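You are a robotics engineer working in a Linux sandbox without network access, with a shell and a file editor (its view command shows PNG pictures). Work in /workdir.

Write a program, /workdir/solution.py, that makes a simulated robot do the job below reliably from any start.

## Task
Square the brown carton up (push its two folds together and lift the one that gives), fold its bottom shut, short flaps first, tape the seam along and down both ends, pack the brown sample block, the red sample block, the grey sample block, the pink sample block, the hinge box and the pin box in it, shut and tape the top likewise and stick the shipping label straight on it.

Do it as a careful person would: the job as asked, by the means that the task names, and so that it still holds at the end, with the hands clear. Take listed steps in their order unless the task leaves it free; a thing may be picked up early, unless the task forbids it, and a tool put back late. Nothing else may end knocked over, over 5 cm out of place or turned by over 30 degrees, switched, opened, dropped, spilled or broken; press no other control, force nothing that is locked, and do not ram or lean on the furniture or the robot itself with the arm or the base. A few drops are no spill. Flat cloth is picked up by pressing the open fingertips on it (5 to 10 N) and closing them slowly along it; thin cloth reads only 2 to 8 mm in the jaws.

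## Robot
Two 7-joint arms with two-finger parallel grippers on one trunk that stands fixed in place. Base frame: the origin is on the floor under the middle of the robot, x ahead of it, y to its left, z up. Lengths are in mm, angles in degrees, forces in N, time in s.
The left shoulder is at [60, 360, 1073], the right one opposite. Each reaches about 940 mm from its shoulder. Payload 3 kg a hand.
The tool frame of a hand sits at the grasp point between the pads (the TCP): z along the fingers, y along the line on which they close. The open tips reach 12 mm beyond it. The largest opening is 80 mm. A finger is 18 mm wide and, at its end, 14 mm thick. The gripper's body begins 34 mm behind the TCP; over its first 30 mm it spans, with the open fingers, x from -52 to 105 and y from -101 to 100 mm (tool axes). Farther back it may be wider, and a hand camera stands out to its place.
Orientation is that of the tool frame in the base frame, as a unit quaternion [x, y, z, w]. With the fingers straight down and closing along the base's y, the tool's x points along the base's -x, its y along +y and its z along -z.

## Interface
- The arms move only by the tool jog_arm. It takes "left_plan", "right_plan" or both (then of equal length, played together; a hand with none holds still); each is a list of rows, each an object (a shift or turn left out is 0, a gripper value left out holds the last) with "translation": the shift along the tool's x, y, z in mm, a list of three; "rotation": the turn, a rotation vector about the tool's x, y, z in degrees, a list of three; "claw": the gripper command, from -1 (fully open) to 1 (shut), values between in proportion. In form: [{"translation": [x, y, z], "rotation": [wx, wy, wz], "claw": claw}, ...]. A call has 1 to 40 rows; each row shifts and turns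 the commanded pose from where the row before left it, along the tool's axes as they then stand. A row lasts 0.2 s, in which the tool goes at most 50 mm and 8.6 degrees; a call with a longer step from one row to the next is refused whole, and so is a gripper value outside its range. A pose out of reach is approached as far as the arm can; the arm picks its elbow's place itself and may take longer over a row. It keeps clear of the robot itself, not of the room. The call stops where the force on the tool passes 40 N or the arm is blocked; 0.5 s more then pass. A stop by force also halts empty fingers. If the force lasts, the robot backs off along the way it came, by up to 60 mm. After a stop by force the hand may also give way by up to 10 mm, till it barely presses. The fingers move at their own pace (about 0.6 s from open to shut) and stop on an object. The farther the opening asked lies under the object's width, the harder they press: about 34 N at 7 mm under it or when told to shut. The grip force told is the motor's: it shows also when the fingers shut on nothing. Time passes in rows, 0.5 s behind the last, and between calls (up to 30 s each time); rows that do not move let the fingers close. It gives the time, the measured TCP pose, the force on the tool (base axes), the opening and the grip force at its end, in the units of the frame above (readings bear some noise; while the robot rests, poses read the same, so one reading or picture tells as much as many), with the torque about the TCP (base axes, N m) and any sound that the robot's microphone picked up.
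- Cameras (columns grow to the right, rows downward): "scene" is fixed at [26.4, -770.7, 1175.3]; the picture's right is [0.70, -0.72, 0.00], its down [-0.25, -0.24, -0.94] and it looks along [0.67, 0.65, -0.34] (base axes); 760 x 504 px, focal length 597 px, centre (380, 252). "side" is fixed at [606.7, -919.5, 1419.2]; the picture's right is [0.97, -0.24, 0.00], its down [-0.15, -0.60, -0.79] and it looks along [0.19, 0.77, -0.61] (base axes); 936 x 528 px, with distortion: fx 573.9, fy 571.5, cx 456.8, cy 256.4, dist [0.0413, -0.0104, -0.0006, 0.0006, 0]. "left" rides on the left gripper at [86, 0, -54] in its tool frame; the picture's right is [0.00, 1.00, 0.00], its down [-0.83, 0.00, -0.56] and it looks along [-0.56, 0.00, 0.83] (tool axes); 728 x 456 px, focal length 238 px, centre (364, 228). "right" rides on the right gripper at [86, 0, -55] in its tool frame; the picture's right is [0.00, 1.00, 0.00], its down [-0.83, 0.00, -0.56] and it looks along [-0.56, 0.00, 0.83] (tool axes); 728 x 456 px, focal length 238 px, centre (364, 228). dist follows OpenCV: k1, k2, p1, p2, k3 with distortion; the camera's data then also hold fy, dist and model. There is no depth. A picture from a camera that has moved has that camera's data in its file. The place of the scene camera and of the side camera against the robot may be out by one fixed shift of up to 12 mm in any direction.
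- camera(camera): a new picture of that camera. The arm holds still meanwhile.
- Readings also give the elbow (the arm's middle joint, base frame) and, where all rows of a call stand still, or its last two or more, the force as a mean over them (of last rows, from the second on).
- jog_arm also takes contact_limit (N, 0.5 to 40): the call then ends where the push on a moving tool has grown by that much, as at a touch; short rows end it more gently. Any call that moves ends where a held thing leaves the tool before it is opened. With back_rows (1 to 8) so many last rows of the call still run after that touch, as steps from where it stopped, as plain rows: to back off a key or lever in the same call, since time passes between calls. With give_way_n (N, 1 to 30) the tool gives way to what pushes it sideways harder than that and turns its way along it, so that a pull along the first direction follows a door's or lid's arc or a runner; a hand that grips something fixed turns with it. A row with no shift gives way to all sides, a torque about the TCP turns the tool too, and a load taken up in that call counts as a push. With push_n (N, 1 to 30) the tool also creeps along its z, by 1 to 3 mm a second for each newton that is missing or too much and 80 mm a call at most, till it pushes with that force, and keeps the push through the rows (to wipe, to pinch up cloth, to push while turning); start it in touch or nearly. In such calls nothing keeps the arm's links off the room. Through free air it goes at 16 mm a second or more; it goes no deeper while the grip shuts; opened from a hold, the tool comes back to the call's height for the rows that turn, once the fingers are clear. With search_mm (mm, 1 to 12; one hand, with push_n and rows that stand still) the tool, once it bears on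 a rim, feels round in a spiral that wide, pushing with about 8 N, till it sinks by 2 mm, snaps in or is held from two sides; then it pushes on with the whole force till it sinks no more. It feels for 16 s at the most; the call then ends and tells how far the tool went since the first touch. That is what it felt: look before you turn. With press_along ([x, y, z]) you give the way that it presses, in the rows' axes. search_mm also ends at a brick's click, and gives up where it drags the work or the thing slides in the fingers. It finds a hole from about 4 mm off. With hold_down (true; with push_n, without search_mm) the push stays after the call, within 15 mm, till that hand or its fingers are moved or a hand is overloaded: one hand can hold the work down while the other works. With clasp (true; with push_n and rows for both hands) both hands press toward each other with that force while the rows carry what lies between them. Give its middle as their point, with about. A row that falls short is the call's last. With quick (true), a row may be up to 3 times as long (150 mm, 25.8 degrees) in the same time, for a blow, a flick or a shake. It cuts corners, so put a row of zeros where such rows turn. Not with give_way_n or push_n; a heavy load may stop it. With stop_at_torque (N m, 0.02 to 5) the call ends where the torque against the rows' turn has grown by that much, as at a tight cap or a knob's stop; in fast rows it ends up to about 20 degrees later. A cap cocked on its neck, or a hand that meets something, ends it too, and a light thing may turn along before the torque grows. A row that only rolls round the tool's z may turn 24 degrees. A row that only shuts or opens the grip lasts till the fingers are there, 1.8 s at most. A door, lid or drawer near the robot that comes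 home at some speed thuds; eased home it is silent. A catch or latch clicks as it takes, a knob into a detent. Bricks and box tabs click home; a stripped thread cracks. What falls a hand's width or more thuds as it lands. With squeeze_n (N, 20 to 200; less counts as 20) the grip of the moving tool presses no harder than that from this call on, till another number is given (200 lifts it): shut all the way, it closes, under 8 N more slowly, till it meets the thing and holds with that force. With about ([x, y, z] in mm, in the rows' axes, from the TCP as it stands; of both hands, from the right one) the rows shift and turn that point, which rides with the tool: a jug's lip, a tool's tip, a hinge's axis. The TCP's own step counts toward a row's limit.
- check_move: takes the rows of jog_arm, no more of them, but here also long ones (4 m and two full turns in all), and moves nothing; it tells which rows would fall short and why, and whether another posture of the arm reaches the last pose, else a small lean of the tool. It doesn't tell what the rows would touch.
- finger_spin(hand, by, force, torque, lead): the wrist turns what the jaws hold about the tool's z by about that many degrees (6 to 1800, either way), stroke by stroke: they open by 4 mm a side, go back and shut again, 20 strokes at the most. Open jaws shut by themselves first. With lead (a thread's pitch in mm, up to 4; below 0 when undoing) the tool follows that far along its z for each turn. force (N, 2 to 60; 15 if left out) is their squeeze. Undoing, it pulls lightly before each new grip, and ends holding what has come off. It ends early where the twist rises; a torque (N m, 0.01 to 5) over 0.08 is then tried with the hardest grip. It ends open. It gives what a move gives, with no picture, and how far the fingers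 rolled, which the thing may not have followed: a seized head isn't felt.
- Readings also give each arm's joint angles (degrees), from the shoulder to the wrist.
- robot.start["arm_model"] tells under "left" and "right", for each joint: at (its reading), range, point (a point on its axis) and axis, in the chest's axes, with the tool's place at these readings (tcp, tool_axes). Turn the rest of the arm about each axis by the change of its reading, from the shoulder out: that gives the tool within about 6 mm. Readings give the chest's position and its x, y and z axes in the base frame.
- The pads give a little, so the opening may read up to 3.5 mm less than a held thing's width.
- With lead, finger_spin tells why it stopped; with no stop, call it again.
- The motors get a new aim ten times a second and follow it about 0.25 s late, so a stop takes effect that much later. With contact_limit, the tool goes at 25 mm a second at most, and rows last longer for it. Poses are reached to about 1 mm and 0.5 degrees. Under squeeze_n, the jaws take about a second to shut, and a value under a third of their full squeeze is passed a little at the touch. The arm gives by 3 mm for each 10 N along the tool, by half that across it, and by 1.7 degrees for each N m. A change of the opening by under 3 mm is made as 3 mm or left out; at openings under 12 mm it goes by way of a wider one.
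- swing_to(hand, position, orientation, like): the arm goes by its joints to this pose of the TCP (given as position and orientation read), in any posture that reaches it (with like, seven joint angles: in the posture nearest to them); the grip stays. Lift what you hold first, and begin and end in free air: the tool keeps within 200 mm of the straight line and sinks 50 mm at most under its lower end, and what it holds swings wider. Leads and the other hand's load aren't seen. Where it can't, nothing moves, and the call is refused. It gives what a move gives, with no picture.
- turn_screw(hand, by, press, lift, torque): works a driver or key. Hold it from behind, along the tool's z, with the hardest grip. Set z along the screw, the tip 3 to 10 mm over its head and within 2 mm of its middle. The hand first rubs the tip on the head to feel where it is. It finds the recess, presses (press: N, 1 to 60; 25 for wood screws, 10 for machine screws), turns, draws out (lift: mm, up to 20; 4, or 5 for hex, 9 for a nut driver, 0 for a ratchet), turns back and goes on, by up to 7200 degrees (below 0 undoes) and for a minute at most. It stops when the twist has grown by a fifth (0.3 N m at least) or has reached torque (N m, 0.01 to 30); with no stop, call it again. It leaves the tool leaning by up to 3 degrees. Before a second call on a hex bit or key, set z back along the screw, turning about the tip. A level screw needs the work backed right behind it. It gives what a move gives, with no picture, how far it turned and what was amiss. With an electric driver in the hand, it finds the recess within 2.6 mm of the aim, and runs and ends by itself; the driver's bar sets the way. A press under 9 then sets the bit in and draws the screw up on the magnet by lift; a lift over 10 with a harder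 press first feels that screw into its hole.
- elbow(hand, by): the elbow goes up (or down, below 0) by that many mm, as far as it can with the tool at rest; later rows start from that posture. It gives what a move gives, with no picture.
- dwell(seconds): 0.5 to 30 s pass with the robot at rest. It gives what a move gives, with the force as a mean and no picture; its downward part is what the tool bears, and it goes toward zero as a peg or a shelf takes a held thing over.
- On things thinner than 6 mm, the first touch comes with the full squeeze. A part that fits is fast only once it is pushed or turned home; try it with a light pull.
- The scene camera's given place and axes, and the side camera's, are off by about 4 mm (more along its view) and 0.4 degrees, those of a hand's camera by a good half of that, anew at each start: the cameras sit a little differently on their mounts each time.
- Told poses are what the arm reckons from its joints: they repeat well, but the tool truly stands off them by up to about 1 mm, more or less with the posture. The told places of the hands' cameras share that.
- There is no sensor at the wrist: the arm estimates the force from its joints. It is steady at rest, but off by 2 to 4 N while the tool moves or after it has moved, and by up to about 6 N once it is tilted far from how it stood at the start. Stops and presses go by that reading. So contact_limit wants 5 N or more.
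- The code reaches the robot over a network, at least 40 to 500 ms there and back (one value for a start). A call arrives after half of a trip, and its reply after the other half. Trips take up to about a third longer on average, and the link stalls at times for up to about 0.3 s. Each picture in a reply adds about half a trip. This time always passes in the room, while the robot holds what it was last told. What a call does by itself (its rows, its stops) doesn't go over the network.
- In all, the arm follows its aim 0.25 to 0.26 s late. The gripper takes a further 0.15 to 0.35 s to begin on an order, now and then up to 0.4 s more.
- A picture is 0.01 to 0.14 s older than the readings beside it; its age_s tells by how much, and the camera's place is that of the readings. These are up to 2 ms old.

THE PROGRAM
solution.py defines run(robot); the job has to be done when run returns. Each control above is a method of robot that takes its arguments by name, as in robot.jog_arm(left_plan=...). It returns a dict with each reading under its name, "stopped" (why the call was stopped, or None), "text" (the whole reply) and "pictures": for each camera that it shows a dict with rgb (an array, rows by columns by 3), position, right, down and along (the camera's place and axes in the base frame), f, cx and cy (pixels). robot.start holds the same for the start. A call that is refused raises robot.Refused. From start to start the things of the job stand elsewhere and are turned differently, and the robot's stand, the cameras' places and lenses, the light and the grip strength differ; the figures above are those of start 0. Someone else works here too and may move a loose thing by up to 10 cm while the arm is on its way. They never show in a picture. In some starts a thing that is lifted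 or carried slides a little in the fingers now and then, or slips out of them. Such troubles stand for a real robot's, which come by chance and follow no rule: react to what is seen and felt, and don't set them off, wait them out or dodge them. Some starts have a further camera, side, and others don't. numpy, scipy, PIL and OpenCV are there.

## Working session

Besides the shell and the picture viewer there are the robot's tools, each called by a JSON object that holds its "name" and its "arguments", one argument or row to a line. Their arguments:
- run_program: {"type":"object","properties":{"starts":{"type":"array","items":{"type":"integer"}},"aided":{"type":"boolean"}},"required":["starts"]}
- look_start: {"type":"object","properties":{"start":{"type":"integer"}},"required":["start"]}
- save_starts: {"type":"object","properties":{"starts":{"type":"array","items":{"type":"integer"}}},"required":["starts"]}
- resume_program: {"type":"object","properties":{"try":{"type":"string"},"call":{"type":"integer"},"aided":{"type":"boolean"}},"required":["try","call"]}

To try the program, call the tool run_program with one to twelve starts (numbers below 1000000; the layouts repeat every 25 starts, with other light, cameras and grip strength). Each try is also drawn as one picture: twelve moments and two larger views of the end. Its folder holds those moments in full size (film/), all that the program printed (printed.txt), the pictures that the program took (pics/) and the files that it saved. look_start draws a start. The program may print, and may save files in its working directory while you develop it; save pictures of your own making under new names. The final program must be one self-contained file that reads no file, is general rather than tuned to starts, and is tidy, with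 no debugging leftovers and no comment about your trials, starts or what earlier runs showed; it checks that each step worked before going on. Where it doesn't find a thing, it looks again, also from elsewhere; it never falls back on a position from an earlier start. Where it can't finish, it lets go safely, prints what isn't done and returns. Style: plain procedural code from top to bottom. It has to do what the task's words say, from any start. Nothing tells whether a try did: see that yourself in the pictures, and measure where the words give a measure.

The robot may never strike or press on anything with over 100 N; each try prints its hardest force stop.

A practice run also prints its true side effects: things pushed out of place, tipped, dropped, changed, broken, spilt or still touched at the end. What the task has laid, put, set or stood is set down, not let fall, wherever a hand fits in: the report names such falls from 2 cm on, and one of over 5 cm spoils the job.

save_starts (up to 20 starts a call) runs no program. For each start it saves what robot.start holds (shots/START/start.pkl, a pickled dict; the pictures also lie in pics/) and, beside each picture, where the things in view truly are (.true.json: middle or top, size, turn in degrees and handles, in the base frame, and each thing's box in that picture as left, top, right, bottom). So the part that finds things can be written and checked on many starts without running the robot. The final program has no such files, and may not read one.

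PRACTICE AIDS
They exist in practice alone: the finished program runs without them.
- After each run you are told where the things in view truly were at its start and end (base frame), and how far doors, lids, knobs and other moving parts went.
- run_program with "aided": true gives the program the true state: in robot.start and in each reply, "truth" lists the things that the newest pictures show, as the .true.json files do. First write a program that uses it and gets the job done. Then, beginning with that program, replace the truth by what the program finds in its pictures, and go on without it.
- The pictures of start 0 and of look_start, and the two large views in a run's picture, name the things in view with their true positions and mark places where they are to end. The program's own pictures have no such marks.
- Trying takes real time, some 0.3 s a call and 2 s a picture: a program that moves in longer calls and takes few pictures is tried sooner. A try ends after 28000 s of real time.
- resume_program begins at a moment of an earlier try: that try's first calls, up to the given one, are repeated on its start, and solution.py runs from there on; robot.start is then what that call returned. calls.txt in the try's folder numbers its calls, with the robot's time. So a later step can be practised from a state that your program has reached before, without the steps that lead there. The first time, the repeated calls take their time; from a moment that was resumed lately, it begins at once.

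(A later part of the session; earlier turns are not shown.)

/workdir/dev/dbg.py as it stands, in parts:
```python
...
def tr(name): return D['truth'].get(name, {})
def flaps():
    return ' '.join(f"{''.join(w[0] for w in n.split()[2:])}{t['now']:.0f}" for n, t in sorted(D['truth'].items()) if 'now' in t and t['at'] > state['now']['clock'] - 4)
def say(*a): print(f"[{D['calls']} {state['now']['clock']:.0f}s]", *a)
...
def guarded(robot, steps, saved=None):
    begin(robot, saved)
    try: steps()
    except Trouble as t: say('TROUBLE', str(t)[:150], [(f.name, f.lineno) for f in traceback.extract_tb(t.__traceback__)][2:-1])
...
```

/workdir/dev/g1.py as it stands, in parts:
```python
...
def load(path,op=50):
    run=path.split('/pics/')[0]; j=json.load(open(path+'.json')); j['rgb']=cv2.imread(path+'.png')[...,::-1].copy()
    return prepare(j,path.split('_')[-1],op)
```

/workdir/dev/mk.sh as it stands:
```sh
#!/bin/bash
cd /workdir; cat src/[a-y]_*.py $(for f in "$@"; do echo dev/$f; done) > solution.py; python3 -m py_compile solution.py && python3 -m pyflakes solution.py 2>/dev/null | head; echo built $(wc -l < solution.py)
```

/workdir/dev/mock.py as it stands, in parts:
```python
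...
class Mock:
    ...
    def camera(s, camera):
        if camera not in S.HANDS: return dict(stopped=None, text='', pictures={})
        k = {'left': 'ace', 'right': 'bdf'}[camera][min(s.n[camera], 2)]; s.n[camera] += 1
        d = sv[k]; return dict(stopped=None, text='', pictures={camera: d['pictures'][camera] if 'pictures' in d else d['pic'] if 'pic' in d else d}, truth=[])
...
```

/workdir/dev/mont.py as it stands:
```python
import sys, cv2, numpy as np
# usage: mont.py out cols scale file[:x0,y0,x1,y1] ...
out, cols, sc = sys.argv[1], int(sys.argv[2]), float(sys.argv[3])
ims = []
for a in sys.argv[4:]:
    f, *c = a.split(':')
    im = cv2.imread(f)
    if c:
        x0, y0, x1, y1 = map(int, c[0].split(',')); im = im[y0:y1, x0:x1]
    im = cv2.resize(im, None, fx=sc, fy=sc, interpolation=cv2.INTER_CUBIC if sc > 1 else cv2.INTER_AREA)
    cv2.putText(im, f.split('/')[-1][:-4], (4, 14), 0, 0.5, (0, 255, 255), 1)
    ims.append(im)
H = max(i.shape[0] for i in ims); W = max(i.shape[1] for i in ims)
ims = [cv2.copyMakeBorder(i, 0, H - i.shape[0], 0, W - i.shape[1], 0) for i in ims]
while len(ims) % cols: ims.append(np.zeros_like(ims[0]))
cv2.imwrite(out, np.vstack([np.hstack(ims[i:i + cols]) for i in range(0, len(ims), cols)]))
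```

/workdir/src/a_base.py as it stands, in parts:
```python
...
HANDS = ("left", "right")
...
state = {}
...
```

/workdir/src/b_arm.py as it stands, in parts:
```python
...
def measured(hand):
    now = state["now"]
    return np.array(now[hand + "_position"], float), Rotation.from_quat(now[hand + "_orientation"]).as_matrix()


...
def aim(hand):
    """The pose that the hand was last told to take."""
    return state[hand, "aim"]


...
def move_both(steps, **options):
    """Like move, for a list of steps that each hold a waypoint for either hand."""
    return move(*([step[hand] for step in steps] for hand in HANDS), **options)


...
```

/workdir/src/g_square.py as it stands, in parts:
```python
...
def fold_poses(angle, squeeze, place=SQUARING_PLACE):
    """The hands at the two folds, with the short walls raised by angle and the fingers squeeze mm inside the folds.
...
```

```bash
cd /workdir; cat dev/dbg.py; cat dev/x1.py | head -30; grep -h "open_carton" runs/086_start1{01,08,10}/trace.txt | cut -c1-260 | grep -B3 -A3 -m3 "xxxx"; for r in runs/086_start101 runs/086_start3; do grep -h "open_carton" $r/trace.txt | cut -c1-230 | tail -7; done
```

```text
# ======== debug layer
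import pickle, time, traceback
np.set_printoptions(precision=1, suppress=True, linewidth=200)
D = {'calls': 0, 'truth': {}, 'fit': 0}
class Proxy:
    def __init__(s, r): s.r = r; s.start = r.start; s.Refused = r.Refused
    def __getattr__(s, n):
        def f(**kw):
            r = getattr(s.r, n)(**kw); D['calls'] += 1
            if r.get('truth'):
                for t in r['truth']: D['truth'][t['name']] = dict(t, at=r.get('clock', state['now']['clock']))
            if 'left_position' in r:
                ex = [l for l in r['text'].split('\n') if l.strip() and not l.startswith(('clock', 'left_', 'right_', 'chest', 'stopped', 'truth', 'taken', 'left joints', 'right joints', 'stops so far'))]
                who = [fr.name for fr in traceback.extract_stack() if fr.name not in ('move', 'move_both', 'f', 'travel', 'grip', 'look', 'rise', '<listcomp>', 'w')][-1]
                with open('trace.txt', 'a') as fo:
                    fo.write(f"{D['calls']} {r['clock']} {who} " + ' | '.join(f"{[round(a) for a in r[h + '_position']]} F{r[h + '_ft_force']} T{r[h + '_ft_torque']} o{r[h + '_opening']} q{[round(a) for a in r[h + '_joint angles']]}" for h in HANDS if n == 'jog_arm' and h + '_plan' in kw or n != 'jog_arm' and h in kw.values()) + f" {(r.get('stopped') or '')[:90]} {' / '.join(ex)[:150] if n != 'camera' else 'CAM'}\n")
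                if any('leant' in l for l in ex): print('  !', who, [l for l in ex if 'leant' in l])
            return r
        return f
def tr(name): return D['truth'].get(name, {})
def flaps():
    return ' '.join(f"{''.join(w[0] for w in n.split()[2:])}{t['now']:.0f}" for n, t in sorted(D['truth'].items()) if 'now' in t and t['at'] > state['now']['clock'] - 4)
def say(*a): print(f"[{D['calls']} {state['now']['clock']:.0f}s]", *a)
def dump(name, obj):
    D['fit'] += 1; pickle.dump(obj, open(f"{name}{D['calls']:03d}.pkl", 'wb'))
def slim(p): return {k: v for k, v in p.items() if k not in ('red', 'blue', 'light')}
def keep(): return {k: v for k, v in state.items() if k not in ('robot', 'now', 'views')}
_see_carton = see_carton
def see_carton(pics, guess, upper, lower, lying=False):
    v, q = _see_carton(pics, guess, upper, lower, lying)
    dump('carton', dict(pics=[slim(p) for p in pics], guess=guess, upper=upper, lower=lower, lying=lying, v=v, q=q, truth=dict(D['truth']), state=keep()))
    c = tr('brown carton'); e = ''
    if c and c['at'] > state['now']['clock'] - 4:
        m, R = carton_pose(v, lying, lower); sd = R @ vec(85 * sin(v[3]) + 1.75, -85 * cos(v[3]), 0)
        e = f"err{min((m + k * sd - c['centre'] for k in (1, -1)), key=np.linalg.norm)} yaw{c['yaw']}"
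    if not D.get('quiet'): say('carton', v, f'q{q:.2f}', e, flaps())
    return v, q
def checkpoint(name):
    say('==', name); pickle.dump(keep(), open(f'state_{name}.pkl', 'wb'))
def begin(robot, saved=None):
    state.clear(); state.update(pickle.load(open(saved, 'rb')) if saved else {})
    state.update(robot=Proxy(robot), now=dict(robot.start), heard='')
    if not saved: state.update({(h, 'aim'): measured(h) for h in HANDS})
def probe(tag):
    pic = look('right'); dump('gun_' + tag, dict(pic=slim(pic), pose=measured('right'), aim=aim('right'), truth=tr('red tape gun'), state=keep()))
    g = tr('red tape gun'); p, R = measured('right'); n = state['now']
    say(tag, 'gun', R.T @ (np.array(g['centre']) - p) if g and g['at'] > n['clock'] - 1 else None, 'off', p - aim('right')[0], 'F', n['right_ft_force'], n['left_ft_force'], 'o', n['right_opening'], 'heard', state['heard'].split()); state['heard'] = ''
def guarded(robot, steps, saved=None):
    begin(robot, saved)
    try: steps()
    except Trouble as t: say('TROUBLE', str(t)[:150], [(f.name, f.lineno) for f in traceback.extract_tb(t.__traceback__)][2:-1])
def peek(tag, cam='scene'):
    state['robot'].camera(camera=cam); n = state['now']; c = tr('brown carton'); g = tr('red tape gun'); p, R = measured('right')
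    say(tag, 'box', box_in_rim(), flaps(), 'gun', R.T @ (np.array(g['centre']) - p) if g and g['at'] > n['clock'] - 1 else None, 'offR', p - aim('right')[0], 'FR', n['right_ft_force'], 'FL', n['left_ft_force'], 'o', n['right_opening'], state['heard'].split()); state['heard'] = ''
def resumed(robot, steps, path):
    d = pickle.load(open('/workdir/runs/' + path, 'rb')); d = d.get('state', d)
    state.clear(); state.update(d); state.update(robot=Proxy(robot), now=dict(robot.start), heard='')
    if 'clock' not in state['now']: note(state['robot'].dwell(seconds=0.5))
    state.update({(h, 'aim'): measured(h) for h in HANDS})
    try: steps()
    except Trouble as t: say('TROUBLE', str(t)[:150], [(f.name, f.lineno) for f in traceback.extract_tb(t.__traceback__)][2:-1])
def true_box():
    c = tr('brown carton'); R = rot(Z, c['yaw'] + 90); m = np.array(c['centre'])
    return min((m + k * 86.75 * R[:, 0] for k in (1, -1)), key=lambda q: np.linalg.norm((q - state['rim'][0])[:2])), wrap(c['yaw'] + 90, 180)
def box_in_rim():
    m, yaw = true_box(); o, R = state['rim']
    return vec(*(R.T @ (m - o))[:2], wrap(yaw - np.degrees(np.arctan2(R[1, 0], R[0, 0])), 180))

def run(robot):
    def check(name):
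        r = state['robot'].camera(camera='left'); note(r)
        return f"h{state['sizes'][name][2]} {state['items'][name].round()}"
    def trial(k, name, box):
        boxes = obstacles(name, box)
        for _ in range(3):
            way = best_grip(name, obstacles(name, box), ((90, 0), (270, 0)))
            if way: break
            make_room(name, box, 880)
        if way is None: return say(name[:5], 'no way')
        R = tool(vec(0.35, -1, -0.12), Z)
        spots = [vec(x, y, TABLE + 66) for x in range(640, 730, 15) for y in range(200, 330, 10)]
        spot = max(spots, key=lambda s: min(clearance(s[None] - 36 * Z, boxes) - 35, 3 * clearance(hand_points(s, R, 80)[::3], boxes), state['table end'] - s[1] - 30))
        if not bring_item(name, way, (spot, DOWN), 930): return say(name[:5], 'lost', check(name))
        travel(left=(spot + 130 * Z, R), like=LEVEL_POSTURES); move(left=(spot, R), speed=100); grip('left', 80); state['left', 'load'] = None
        move(left=(spot + 130 * Z, R)); travel(left=(vec(670, 110, 1030), DOWN, 80))
        find_items(); log = [check(name)]
        for _ in range(4):
            if not stands(name): break
            top = best_topple(name, state['items'][name], obstacles(name, box))
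            make_room(name, box, 880)
            log.append((f"T{np.degrees(np.arccos(-top[0][1][2, 2])):.0f} " if top else 'M ') + check(name))
        say(name[:5], ' > '.join(log))
    def steps():
        for h in HANDS: state[h, 'load'] = None
        state['shape'] = None
        survey(); box = (state['carton'], *FLAT_BOUNDS)
        for k, name in enumerate([list(ITEMS)[i] for i in (4, 4, 4, 4, 5, 5, 5)]):
112 179.1 open_carton [658, -87, 754] F[0.6, 18.5, 4.0] T[0.25, 0.2, -0.2] o19.5 q[25, 63, 18, 69, -21, 51, -43] | [655, -509, 793] F[0.5, -17.9, 0.8] T[-0.16, 0.06, 0.3] o19.9 q[2, 37, -15, 112, 16, 32, 66]  
113 180.8 open_carton [656, -97, 754] F[0.8, 12.7, 1.1] T[0.26, 0.2, -0.19] o19.5 q[26, 64, 18, 67, -21, 52, -43] | [655, -514, 810] F[1.5, -10.7, 0.7] T[-0.08, 0.23, 0.11] o19.9 q[1, 35, -16, 112, 16, 34, 65]  
114 183.0 open_carton [655, -117, 754] F[1.8, 8.9, -1.3] T[0.19, 0.33, 0.02] o19.5 q[25, 66, 20, 66, -20, 50, -44] | [655, -522, 838] F[-0.3, -8.5, 2.4] T[0.01, 0.11, 0.19] o19.9 q[1, 32, -17, 112, 15, 37, 65]  
115 185.6 open_carton [655, -146, 756] F[1.6, 7.8, -1.7] T[0.1, 0.3, -0.07] o19.5 q[21, 67, 26, 68, -16, 39, -48] | [656, -526, 873] F[0.9, -6.8, 2.6] T[0.01, 0.3, 0.26] o19.9 q[2, 28, -18, 112, 13, 41, 66]  
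116 193.8 open_carton [655, -147, 757] F[0.9, 0.6, -0.4] T[-0.05, 0.06, -0.19] o19.5 q[21, 67, 26, 69, -15, 39, -48] | [655, -524, 871] F[0.3, -0.3, -0.4] T[-0.01, 0.02, 0.11] o19.9 q[2, 28, -18, 112, 13, 41, 66]  
117 195.1 open_carton [655, -138, 757] F[1.5, -0.1, -0.3] T[0.04, -0.07, -0.07] o19.5 q[20, 66, 26, 71, -15, 38, -49] | [655, -539, 870] F[0.5, 1.3, -0.3] T[-0.11, 0.2, 0.2] o19.9 q[1, 29, -18, 111, 14, 41, 64]  
118 197.1 open_carton [655, -107, 957] F[2.3, -0.5, 0.7] T[0.23, 0.2, -0.06] o19.5 q[12, 43, 32, 82, -10, 50, -49] | [655, -559, 990] F[0.0, -0.8, -0.4] T[0.1, 0.08, 0.12] o19.9 q[1, 19, -22, 107, 9, 56, 66]  
84 139.8 open_carton [658, -87, 754] F[-0.4, 16.7, 1.1] T[0.11, -0.13, 0.04] o19.7 q[27, 63, 15, 69, -18, 51, -45] | [655, -510, 793] F[-0.6, -14.6, -0.7] T[-0.26, 0.06, -0.16] o19.7 q[0, 37, -14, 112, 15, 33, 66]  
85 141.5 open_carton [656, -97, 754] F[-1.1, 13.5, 1.3] T[0.06, -0.17, 0.05] o19.7 q[28, 64, 15, 67, -18, 52, -44] | [655, -515, 809] F[-0.6, -10.9, -0.7] T[-0.19, 0.05, -0.1] o19.7 q[0, 35, -14, 112, 14, 34, 66]  
86 143.8 open_carton [655, -118, 753] F[-2.1, 7.7, -2.0] T[-0.06, -0.12, 0.27] o19.7 q[27, 65, 17, 66, -16, 49, -45] | [656, -522, 837] F[-0.5, -7.1, 0.0] T[0.06, 0.03, -0.18] o19.7 q[0, 32, -15, 112, 13, 38, 66]  
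87 146.3 open_carton [655, -147, 756] F[-0.9, 4.9, -1.7] T[-0.14, -0.05, 0.16] o19.7 q[23, 67, 23, 68, -12, 39, -50] | [656, -525, 871] F[-0.5, -3.2, -0.4] T[0.05, 0.05, -0.21] o19.7 q[0, 28, -16, 112, 12, 41, 66]  
88 154.6 open_carton [655, -148, 758] F[-2.2, 0.4, -0.4] T[0.03, -0.21, 0.19] o19.7 q[23, 66, 23, 68, -12, 39, -50] | [656, -525, 869] F[-0.6, -1.8, -0.3] T[0.12, 0.02, 0.2] o19.7 q[0, 28, -16, 112, 12, 41, 66]  
89 155.9 open_carton [655, -138, 757] F[-2.2, -0.7, -0.2] T[0.05, -0.18, 0.29] o19.7 q[22, 65, 23, 71, -12, 38, -51] | [656, -540, 870] F[-0.6, 0.3, 0.3] T[-0.13, 0.11, -0.04] o19.7 q[-1, 29, -16, 111, 12, 42, 65]  
90 157.8 open_carton [654, -108, 958] F[-1.7, -0.1, -0.4] T[0.2, -0.22, 0.23] o19.7 q[14, 42, 29, 82, -8, 50, -51] | [656, -560, 989] F[-2.0, -0.6, -0.4] T[0.13, -0.08, -0.12] o19.7 q[-1, 19, -20, 106, 8, 56, 66]  
```

```bash
cd /workdir; cat > dev/x1.py <<'E'

def run(robot):
    def steps():
        state['shape'] = None
        for h in HANDS: state[h, 'aim'] = fold_poses(45, 3)[h][:2]; state[h, 'load'] = None
        n = state['now']; say({k: n[k] for k in n if 'ft_force' in k or 'position' in k or 'joint' in k})
        for angles in ((*np.linspace(45, 114, 9), 105, 95), (85,), (75,), (65,), (55,), (45,)):
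            try: move_both([fold_poses(angle, 2.5) for angle in angles], speed=50)
            except Trouble as t: say(t)
            for c in ('side', 'left', 'right'): state['robot'].camera(camera=c)
            say(angles[-1], flaps(), tr('brown carton').get('centre'), [(measured(h)[0] - aim(h)[0], n[h + '_ft_force']) for h in HANDS], n['left_joint angles'], n['right_joint angles'])
    guarded(robot, steps)
E
bash dev/mk.sh dbg.py x1.py
```

```text
built 1885
```

{"name": "resume_program", "arguments": {
  "try": "087_start215",
  "call": 57,
  "aided": true
}}

```text
start 215: the program ran to its end; ended at 95 s after 24 calls; force stops 1, the hardest at 42 N; side effects: none; picture: runs/088_start215/film.png
truly, at the start (base frame, mm): brown carton middle [706.0, -183.0, 742.0], turned -99.0 degrees; sample block middle [595.0, 101.0, 751.0], turned 25.0 degrees; brown carton inside top [662.0, -176.0, 828.0], turned -99.0 degrees; sample block middle [585.0, 231.0, 751.0], turned 93.0 degrees; sample block middle [670.0, 16.0, 751.0], turned 174.0 degrees; sample block middle [697.0, 108.0, 751.0], turned 116.0 degrees; hinge box middle [784.0, 63.0, 756.0], turned 92.0 degrees; pin box middle [712.0, 266.0, 756.0], turned -9.0 degrees; shipping label middle [891.0, 45.0, 815.0], turned -60.0 degrees; brown carton left bottom flap middle [622.0, -134.0, 749.0], turned to 0.0 degrees (shut 90.0, open 0.0); brown carton front bottom flap middle [613.0, -168.0, 742.0], turned to 0.0 degrees (shut 90.0, open 0.0); brown carton back bottom flap middle [586.0, -336.0, 752.0], turned to 0.0 degrees (shut 90.0, open 0.0); brown carton right bottom flap middle [585.0, -371.0, 745.0], turned to -0.0 degrees (shut 90.0, open 0.0); brown carton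 left wall middle [711.0, -148.0, 749.0], turned to 2.0 degrees (shut 90.0, open 0.0); brown carton back wall middle [679.0, -351.0, 752.0], turned to 178.0 degrees (shut 90.0, open 0.0); brown carton right wall middle [673.0, -386.0, 745.0], turned to 2.0 degrees (shut 90.0, open 0.0)
truly, at the end (base frame, mm): brown carton middle [678.0, -308.0, 742.0], turned -89.0 degrees; sample block middle [595.0, 101.0, 751.0], turned 25.0 degrees; sample block middle [697.0, 108.0, 751.0], turned 116.0 degrees; hinge box middle [784.0, 63.0, 756.0], turned 92.0 degrees; pin box middle [712.0, 266.0, 756.0], turned -9.0 degrees; shipping label middle [891.0, 45.0, 815.0], turned -60.0 degrees; brown carton right wall middle [680.0, -495.0, 796.0], turned to 39.4 degrees (shut 90.0, open 0.0); brown carton back wall middle [680.0, -439.0, 853.0], turned to 140.6 degrees (shut 90.0, open 0.0); brown carton right bottom flap middle [590.0, -496.0, 796.0], turned to -0.0 degrees (shut 90.0, open 0.0); brown carton back bottom flap middle [586.0, -440.0, 853.0], turned to 0.0 degrees (shut 90.0, open 0.0); brown carton left wall middle [677.0, -252.0, 799.0], turned to 39.4 degrees (shut 90.0, open 0.0); brown carton left bottom flap middle [587.0, -253.0, 799.0], turned to 0.0 degrees (shut 90.0, open 0.0); brown carton right top flap middle [770.0, -493.0, 796.0], turned to -0.0 degrees (shut 90.0, open 0.0); brown carton back top flap middle [773.0, -438.0, 853.0], turned to 0.0 degrees (shut 90.0, open 0.0); brown carton left top flap middle [767.0, -251.0, 799.0], turned to 0.0 degrees (shut 90.0, open 0.0); brown carton front bottom flap middle [584.0, -309.0, 742.0], turned to 0.1 degrees (shut 90.0, open 0.0)
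truly, parts that move: brown carton left bottom flap turns from 90 (shut) to 0 (open) degrees: 0 at the start, 0 to 0 on the way, 0 at the end; brown carton front bottom flap turns from 90 (shut) to 0 (open) degrees: 0 at the start, 0 to 0.1 on the way, 0.1 at the end; brown carton back bottom flap turns from 90 (shut) to 0 (open) degrees: 0 at the start, 0 to 0 on the way, 0 at the end; brown carton right bottom flap turns from 90 (shut) to 0 (open) degrees: -0 at the start, -0 to -0 on the way, -0 at the end; brown carton left wall turns from 90 (shut) to 0 (open) degrees: 2 at the start, 2 to 96.1 on the way, 39.4 at the end; brown carton back wall turns from 90 (shut) to 0 (open) degrees: 178 at the start, 83.9 to 178 on the way, 140.6 at the end; brown carton right wall turns from 90 (shut) to 0 (open) degrees: 2 at the start, 2 to 96.1 on the way, 39.4 at the end; brown carton back top flap turns from 90 (shut) to 0 (open) degrees: 0 at the start, 0 to 0 on the way, 0 at the end
[0 81s] {'left_position': [655.6, -144.5, 756.0], 'left_ft_force': [-0.5, 9.2, -3.1], 'left_joint angles': [21.7, 66.9, 24.5, 68.4, -14.4, 39.4, -49.0], 'right_position': [655.4, -526.3, 874.2], 'right_ft_force': [-0.5, -5.3, 3.9], 'right_joint angles': [0.4, 27.8, -16.6, 112.4, 11.2, 40.8, 67.1], "left joints allow a turn about the tool's z of": [170.0, -190.0], "right joints allow a turn about the tool's z of": [80.0, -320.0], 'chest position': [0.1, 0.0, 1073.0]}
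[4 86s] 95 bw84 lbf0 ltf0 lw96 rbf-0 rtf-0 rw96 [677.0, -348.0, 742.0] [(array([-0.8,  0.7,  0. ]), [-0.7, 0.4, -0.6]), (array([0.7, 1.4, 3.6]), [-0.3, 1.1, 6.4])] [23.5, 71.2, 26.7, 61.8, -12.8, 39.2, -50.5] [6.5, 20.5, -16.6, 115.0, 7.9, 45.2, 75.1]
[8 88s] 85 bw94 lbf0 ltf0 lw86 rbf-0 rtf-0 rw86 [677.0, -348.0, 742.0] [(array([-0.3,  1.4,  0. ]), [-1.2, 1.0, -0.7]), (array([0.7, 0.6, 3.7]), [-1.9, 1.3, 8.2])] [25.1, 73.1, 26.6, 57.8, -12.7, 40.9, -50.2] [4.2, 21.5, -17.2, 113.6, 8.5, 45.8, 71.9]
[12 90s] 75 bbf0 bw101 lbf0 ltf0 lw79 rbf-0 rtf-0 rw79 [677.0, -348.0, 742.0] [(array([-0.9,  1.7, -0.3]), [-1.3, 0.8, -0.7]), (array([ 0.8, -0.4,  6.3]), [0.0, -0.5, 10.0])] [25.3, 73.2, 26.6, 57.6, -12.7, 40.9, -50.1] [2.5, 22.5, -17.5, 112.7, 9.1, 45.7, 69.7]
[16 91s] 65 bbf0 bw105 lbf0 ltf0 lw75 rbf-0 rtf-0 rw75 [677.0, -347.0, 742.0] [(array([-0.8,  1.6,  0.5]), [-1.0, -1.1, -1.8]), (array([ 0.9, -3.2, 13.7]), [-6.1, -4.0, 25.4])] [24.3, 72.0, 26.7, 60.0, -12.7, 39.9, -50.3] [1.7, 23.2, -17.6, 112.1, 9.4, 45.6, 68.6]
[17 92s] stopped in row 2 (right hand): the force on the tool passed its limit at 42 N (the readings are from after the stop); the commanded pose is now the measured one
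[20 92s] 55 bbf0 bw141 lbf0 ltf0 lw40 rbf-0 rw40 [678.0, -308.0, 742.0] [(array([0., 0., 0.]), [0.0, -1.0, -1.2]), (array([0., 0., 0.]), [0.5, 1.3, -1.6])] [22.7, 70.2, 26.7, 63.9, -12.8, 38.2, -50.6] [1.1, 23.9, -17.5, 111.6, 9.9, 45.5, 67.8]
[24 94s] 45 bbf0 bw141 lbf0 ltf0 lw39 rbf-0 rtf-0 rw39 [678.0, -308.0, 742.0] [(array([-1.4, -1. ,  0.9]), [-0.7, -1.2, 0.1]), (array([-0.3, -1.3,  1. ]), [-0.2, 2.2, 0.0])] [22.1, 66.7, 24.5, 68.5, -14.1, 38.9, -49.1] [0.3, 27.9, -16.5, 112.6, 11.8, 40.6, 67.0]
```

```bash
cd /workdir; ls runs/088_start215/pics | grep png | tr '\n' ' '; P=runs/088_start215/pics; python3 dev/mont.py tmp/m.png 3 0.8 $(ls $P/*_side.png | head -7 | tail -6 | sed 's/$/:200,50,760,420/') $(ls $P/*_right.png | head -3 | sed 's/$/:84,40,644,410/'); cat runs/088_start215/trace.txt | cut -c1-300 | head -8
```

```text
073_side.png 074_left.png 075_right.png 077_side.png 078_left.png 079_right.png 081_side.png 082_left.png 083_right.png 085_side.png 086_left.png 087_right.png 090_side.png 091_left.png 092_right.png 094_side.png 095_left.png 096_right.png 1 86.5 steps [654, -180, 758] F[-0.7, 0.4, -0.6] T[-0.2, 0.06, 0.07] o20.0 q[24, 71, 27, 62, -13, 39, -50] | [656, -458, 924] F[-0.3, 1.1, 6.4] T[-0.07, 0.31, 0.04] o20.0 q[6, 20, -17, 115, 8, 45, 75]  
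5 88.2 steps [655, -191, 758] F[-1.2, 1.0, -0.7] T[-0.24, -0.01, -0.03] o20.0 q[25, 73, 27, 58, -13, 41, -50] | [656, -489, 924] F[-1.9, 1.3, 8.2] T[-0.06, 0.44, -0.01] o20.0 q[4, 22, -17, 114, 8, 46, 72]  
9 89.5 steps [654, -192, 758] F[-1.3, 0.8, -0.7] T[-0.17, -0.05, 0.1] o20.0 q[25, 73, 27, 58, -13, 41, -50] | [656, -509, 922] F[0.0, -0.5, 10.0] T[-0.18, 0.47, 0.03] o20.0 q[2, 22, -18, 113, 9, 46, 70]  
13 91.0 steps [654, -185, 759] F[-1.0, -1.1, -1.8] T[-0.01, -0.04, 0.02] o20.0 q[24, 72, 27, 60, -13, 40, -50] | [656, -519, 919] F[-6.1, -4.0, 25.4] T[-0.02, 0.66, 0.17] o20.0 q[2, 23, -18, 112, 9, 46, 69]  
17 92.4 steps [655, -173, 757] F[0.0, -1.0, -1.2] T[-0.11, -0.06, 0.29] o20.0 q[23, 70, 27, 64, -13, 38, -51] | [658, -524, 914] F[0.5, 1.3, -1.6] T[-0.12, 0.09, 0.0] o19.8 q[1, 24, -18, 112, 10, 46, 68] stopped in row 2 (right hand): the force on the tool passed its limit at 42 N (the reading 
21 94.4 steps [654, -150, 759] F[-0.7, -1.2, 0.1] T[-0.02, -0.1, -0.03] o20.0 q[22, 67, 24, 68, -14, 39, -49] | [655, -525, 872] F[-0.2, 2.2, 0.0] T[-0.24, 0.12, 0.14] o19.8 q[0, 28, -16, 113, 12, 41, 67]  
```

View /workdir/tmp/m.png

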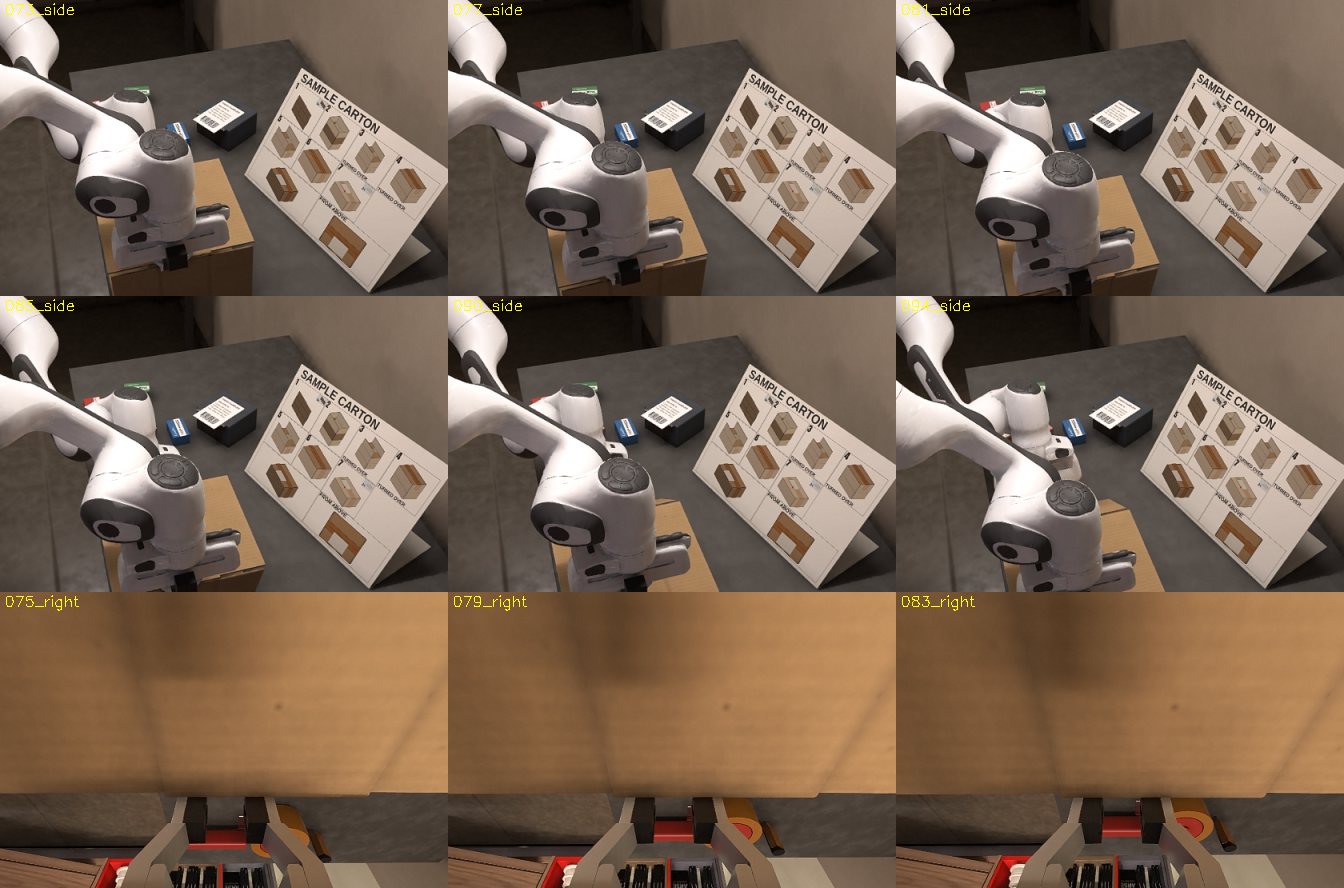

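View /workdir/runs/087_start206/film.png

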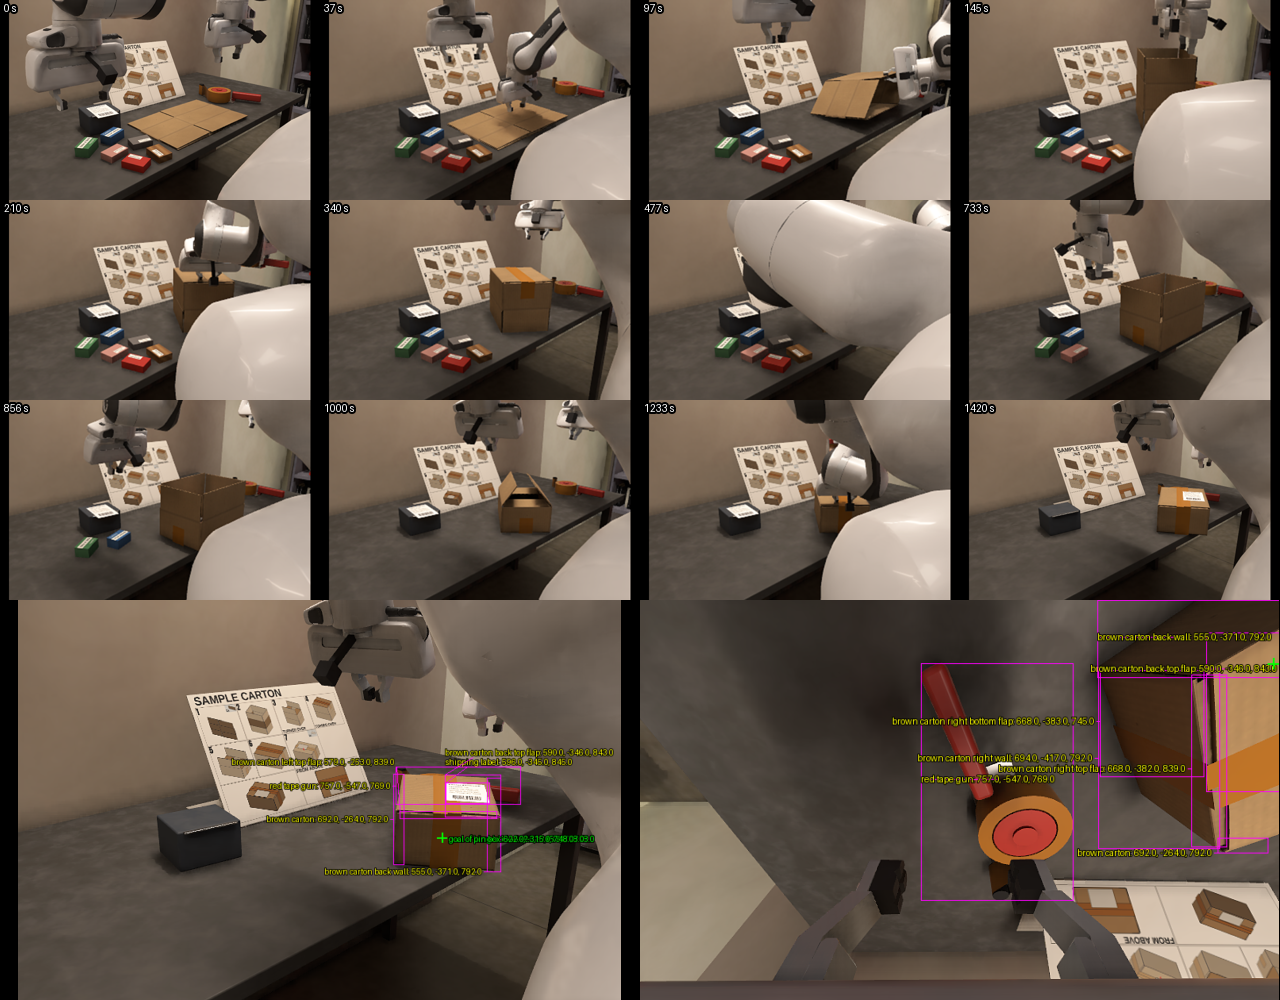

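```bash
cd /workdir; python3 - <<'E'
import glob,json
fs=sorted(glob.glob('runs/087_start206/pics/*.json'))
for f in fs:
    j=json.load(open(f)); print(f[-14:-5].split('/')[-1],[round(a) for a in j['position']],end='; ')
E
```

```text
000_left [468, 297, 1042]; 000_right [434, -168, 1080]; 000_scene [51, 563, 1168]; 000_side [561, -736, 1515]; 002_left [561, 131, 1114]; 003_right [534, -400, 1153]; 005_left [623, 173, 1104]; 007_right [624, -541, 1125]; 009_left [596, 60, 1096]; 010_right [625, -346, 1138]; 013_right [619, -602, 974]; 015_right [617, -600, 974]; 021_right [651, -609, 825]; 023_right [651, -609, 870]; 031_right [574, -760, 973]; 033_right [615, -244, 1118]; 041_right [613, -243, 1117]; 061_left [600, -74, 1104]; 062_right [598, -733, 1104]; 078_left [601, 85, 1166]; 079_right [598, -574, 1167]; 092_left [601, 61, 1167]; 093_right [598, -598, 1168]; 101_left [601, 65, 1166]; 102_right [598, -593, 1167]; 110_left [601, 68, 1166]; 111_right [598, -592, 1167]; 120_left [542, -131, 946]; 121_right [695, -532, 1160]; 124_right [573, -761, 975]; 129_right [605, -761, 826]; 132_right [606, -762, 970]; 136_right [921, -506, 1200]; 138_right [738, -421, 1230]; 192_left [601, 71, 1168]; 193_right [600, -590, 1167]; 196_left [601, 70, 1168]; 197_right [796, -538, 1059]; 201_left [600, 76, 1167]; 202_right [600, -584, 1166]; 212_left [602, 60, 1167]; 213_right [598, -600, 1167]; 221_left [537, -140, 946]; 222_right [698, -539, 1159]; 225_right [573, -760, 973]; 230_right [610, -762, 824]; 232_right [610, -762, 969]; 236_right [906, -522, 1201]; 238_right [724, -432, 1231]; 287_left [602, 60, 1167]; 288_right [598, -600, 1168]; 290_left [602, 60, 1166]; 291_right [796, -554, 1058]; 293_right [573, -760, 974]; 320_left [600, 155, 1082]; 321_right [599, -504, 1082]; 324_left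 [594, 110, 1095]; 325_right [599, -592, 1120]; 330_left [604, 136, 906]; 342_left [593, 112, 1095]; 346_left [538, -4, 964]; 354_left [594, 110, 1095]; 358_left [605, 104, 909]; 376_left [595, 138, 907]; 384_right [598, -593, 1119]; 395_left [690, 172, 907]; 403_right [599, -593, 1119]; 413_left [711, 145, 906]; 422_right [598, -593, 1119]; 432_left [700, 48, 908]; 446_left [593, 111, 1096]; 450_left [702, 50, 908]; 458_right [599, -593, 1119]; 468_left [835, 70, 956]; 476_left [593, 111, 1096]; 480_left [662, 64, 912]; 493_left [593, 108, 1094]; 497_left [653, 71, 908]; 505_left [592, 112, 1094]; 509_left [659, 63, 912]; 526_left [701, 221, 912]; 534_right [599, -592, 1119]; 545_left [705, 276, 912]; 553_right [599, -592, 1119]; 561_left [600, 158, 1082]; 562_right [599, -502, 1083]; 573_left [600, 62, 1083]; 574_right [600, -600, 1082]; 580_left [601, 63, 1083]; 581_right [599, -598, 1083]; 588_left [602, 65, 1083]; 589_right [599, -597, 1082]; 597_left [545, -127, 862]; 598_right [684, -533, 1074]; 600_right [574, -760, 976]; 605_right [606, -761, 827]; 607_right [606, -760, 971]; 610_right [904, -519, 1115]; 612_right [726, -426, 1146]; 660_left [603, 68, 1084]; 661_right [599, -594, 1082]; 663_left [603, 68, 1084]; 664_right [791, -553, 975]; 669_left [601, 71, 1082]; 670_right [600, -591, 1084]; 679_left [549, -128, 862]; 680_right [705, -528, 1076]; 682_right [615, -599, 975]; 687_right [651, -611, 826]; 689_right [651, -611, 970]; 692_right [904, -520, 1117]; 694_right [726, -424, 1146]; 742_left [600, 69, 1082]; 743_right [598, -591, 1083]; 745_left [600, 70, 1082]; 746_right [793, -550, 976]; 755_left [601, 13, 1083]; 756_right [600, -648, 1084]; 759_left [662, 130, 1010]; 767_left [746, 175, 1031]; 771_right [727, -528, 974]; 782_left [601, 12, 1083]; 783_right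 [598, -648, 1081]; 792_left [600, 15, 1082]; 793_right [597, -645, 1082]; 795_right [615, -600, 974]; 
```

```bash
cd /workdir; P=runs/087_start206/pics; python3 dev/mont.py tmp/m.png 2 0.95 $P/196_left.png $P/197_right.png $P/663_left.png $P/664_right.png $P/745_left.png $P/746_right.png
```

```text
(no output)
```

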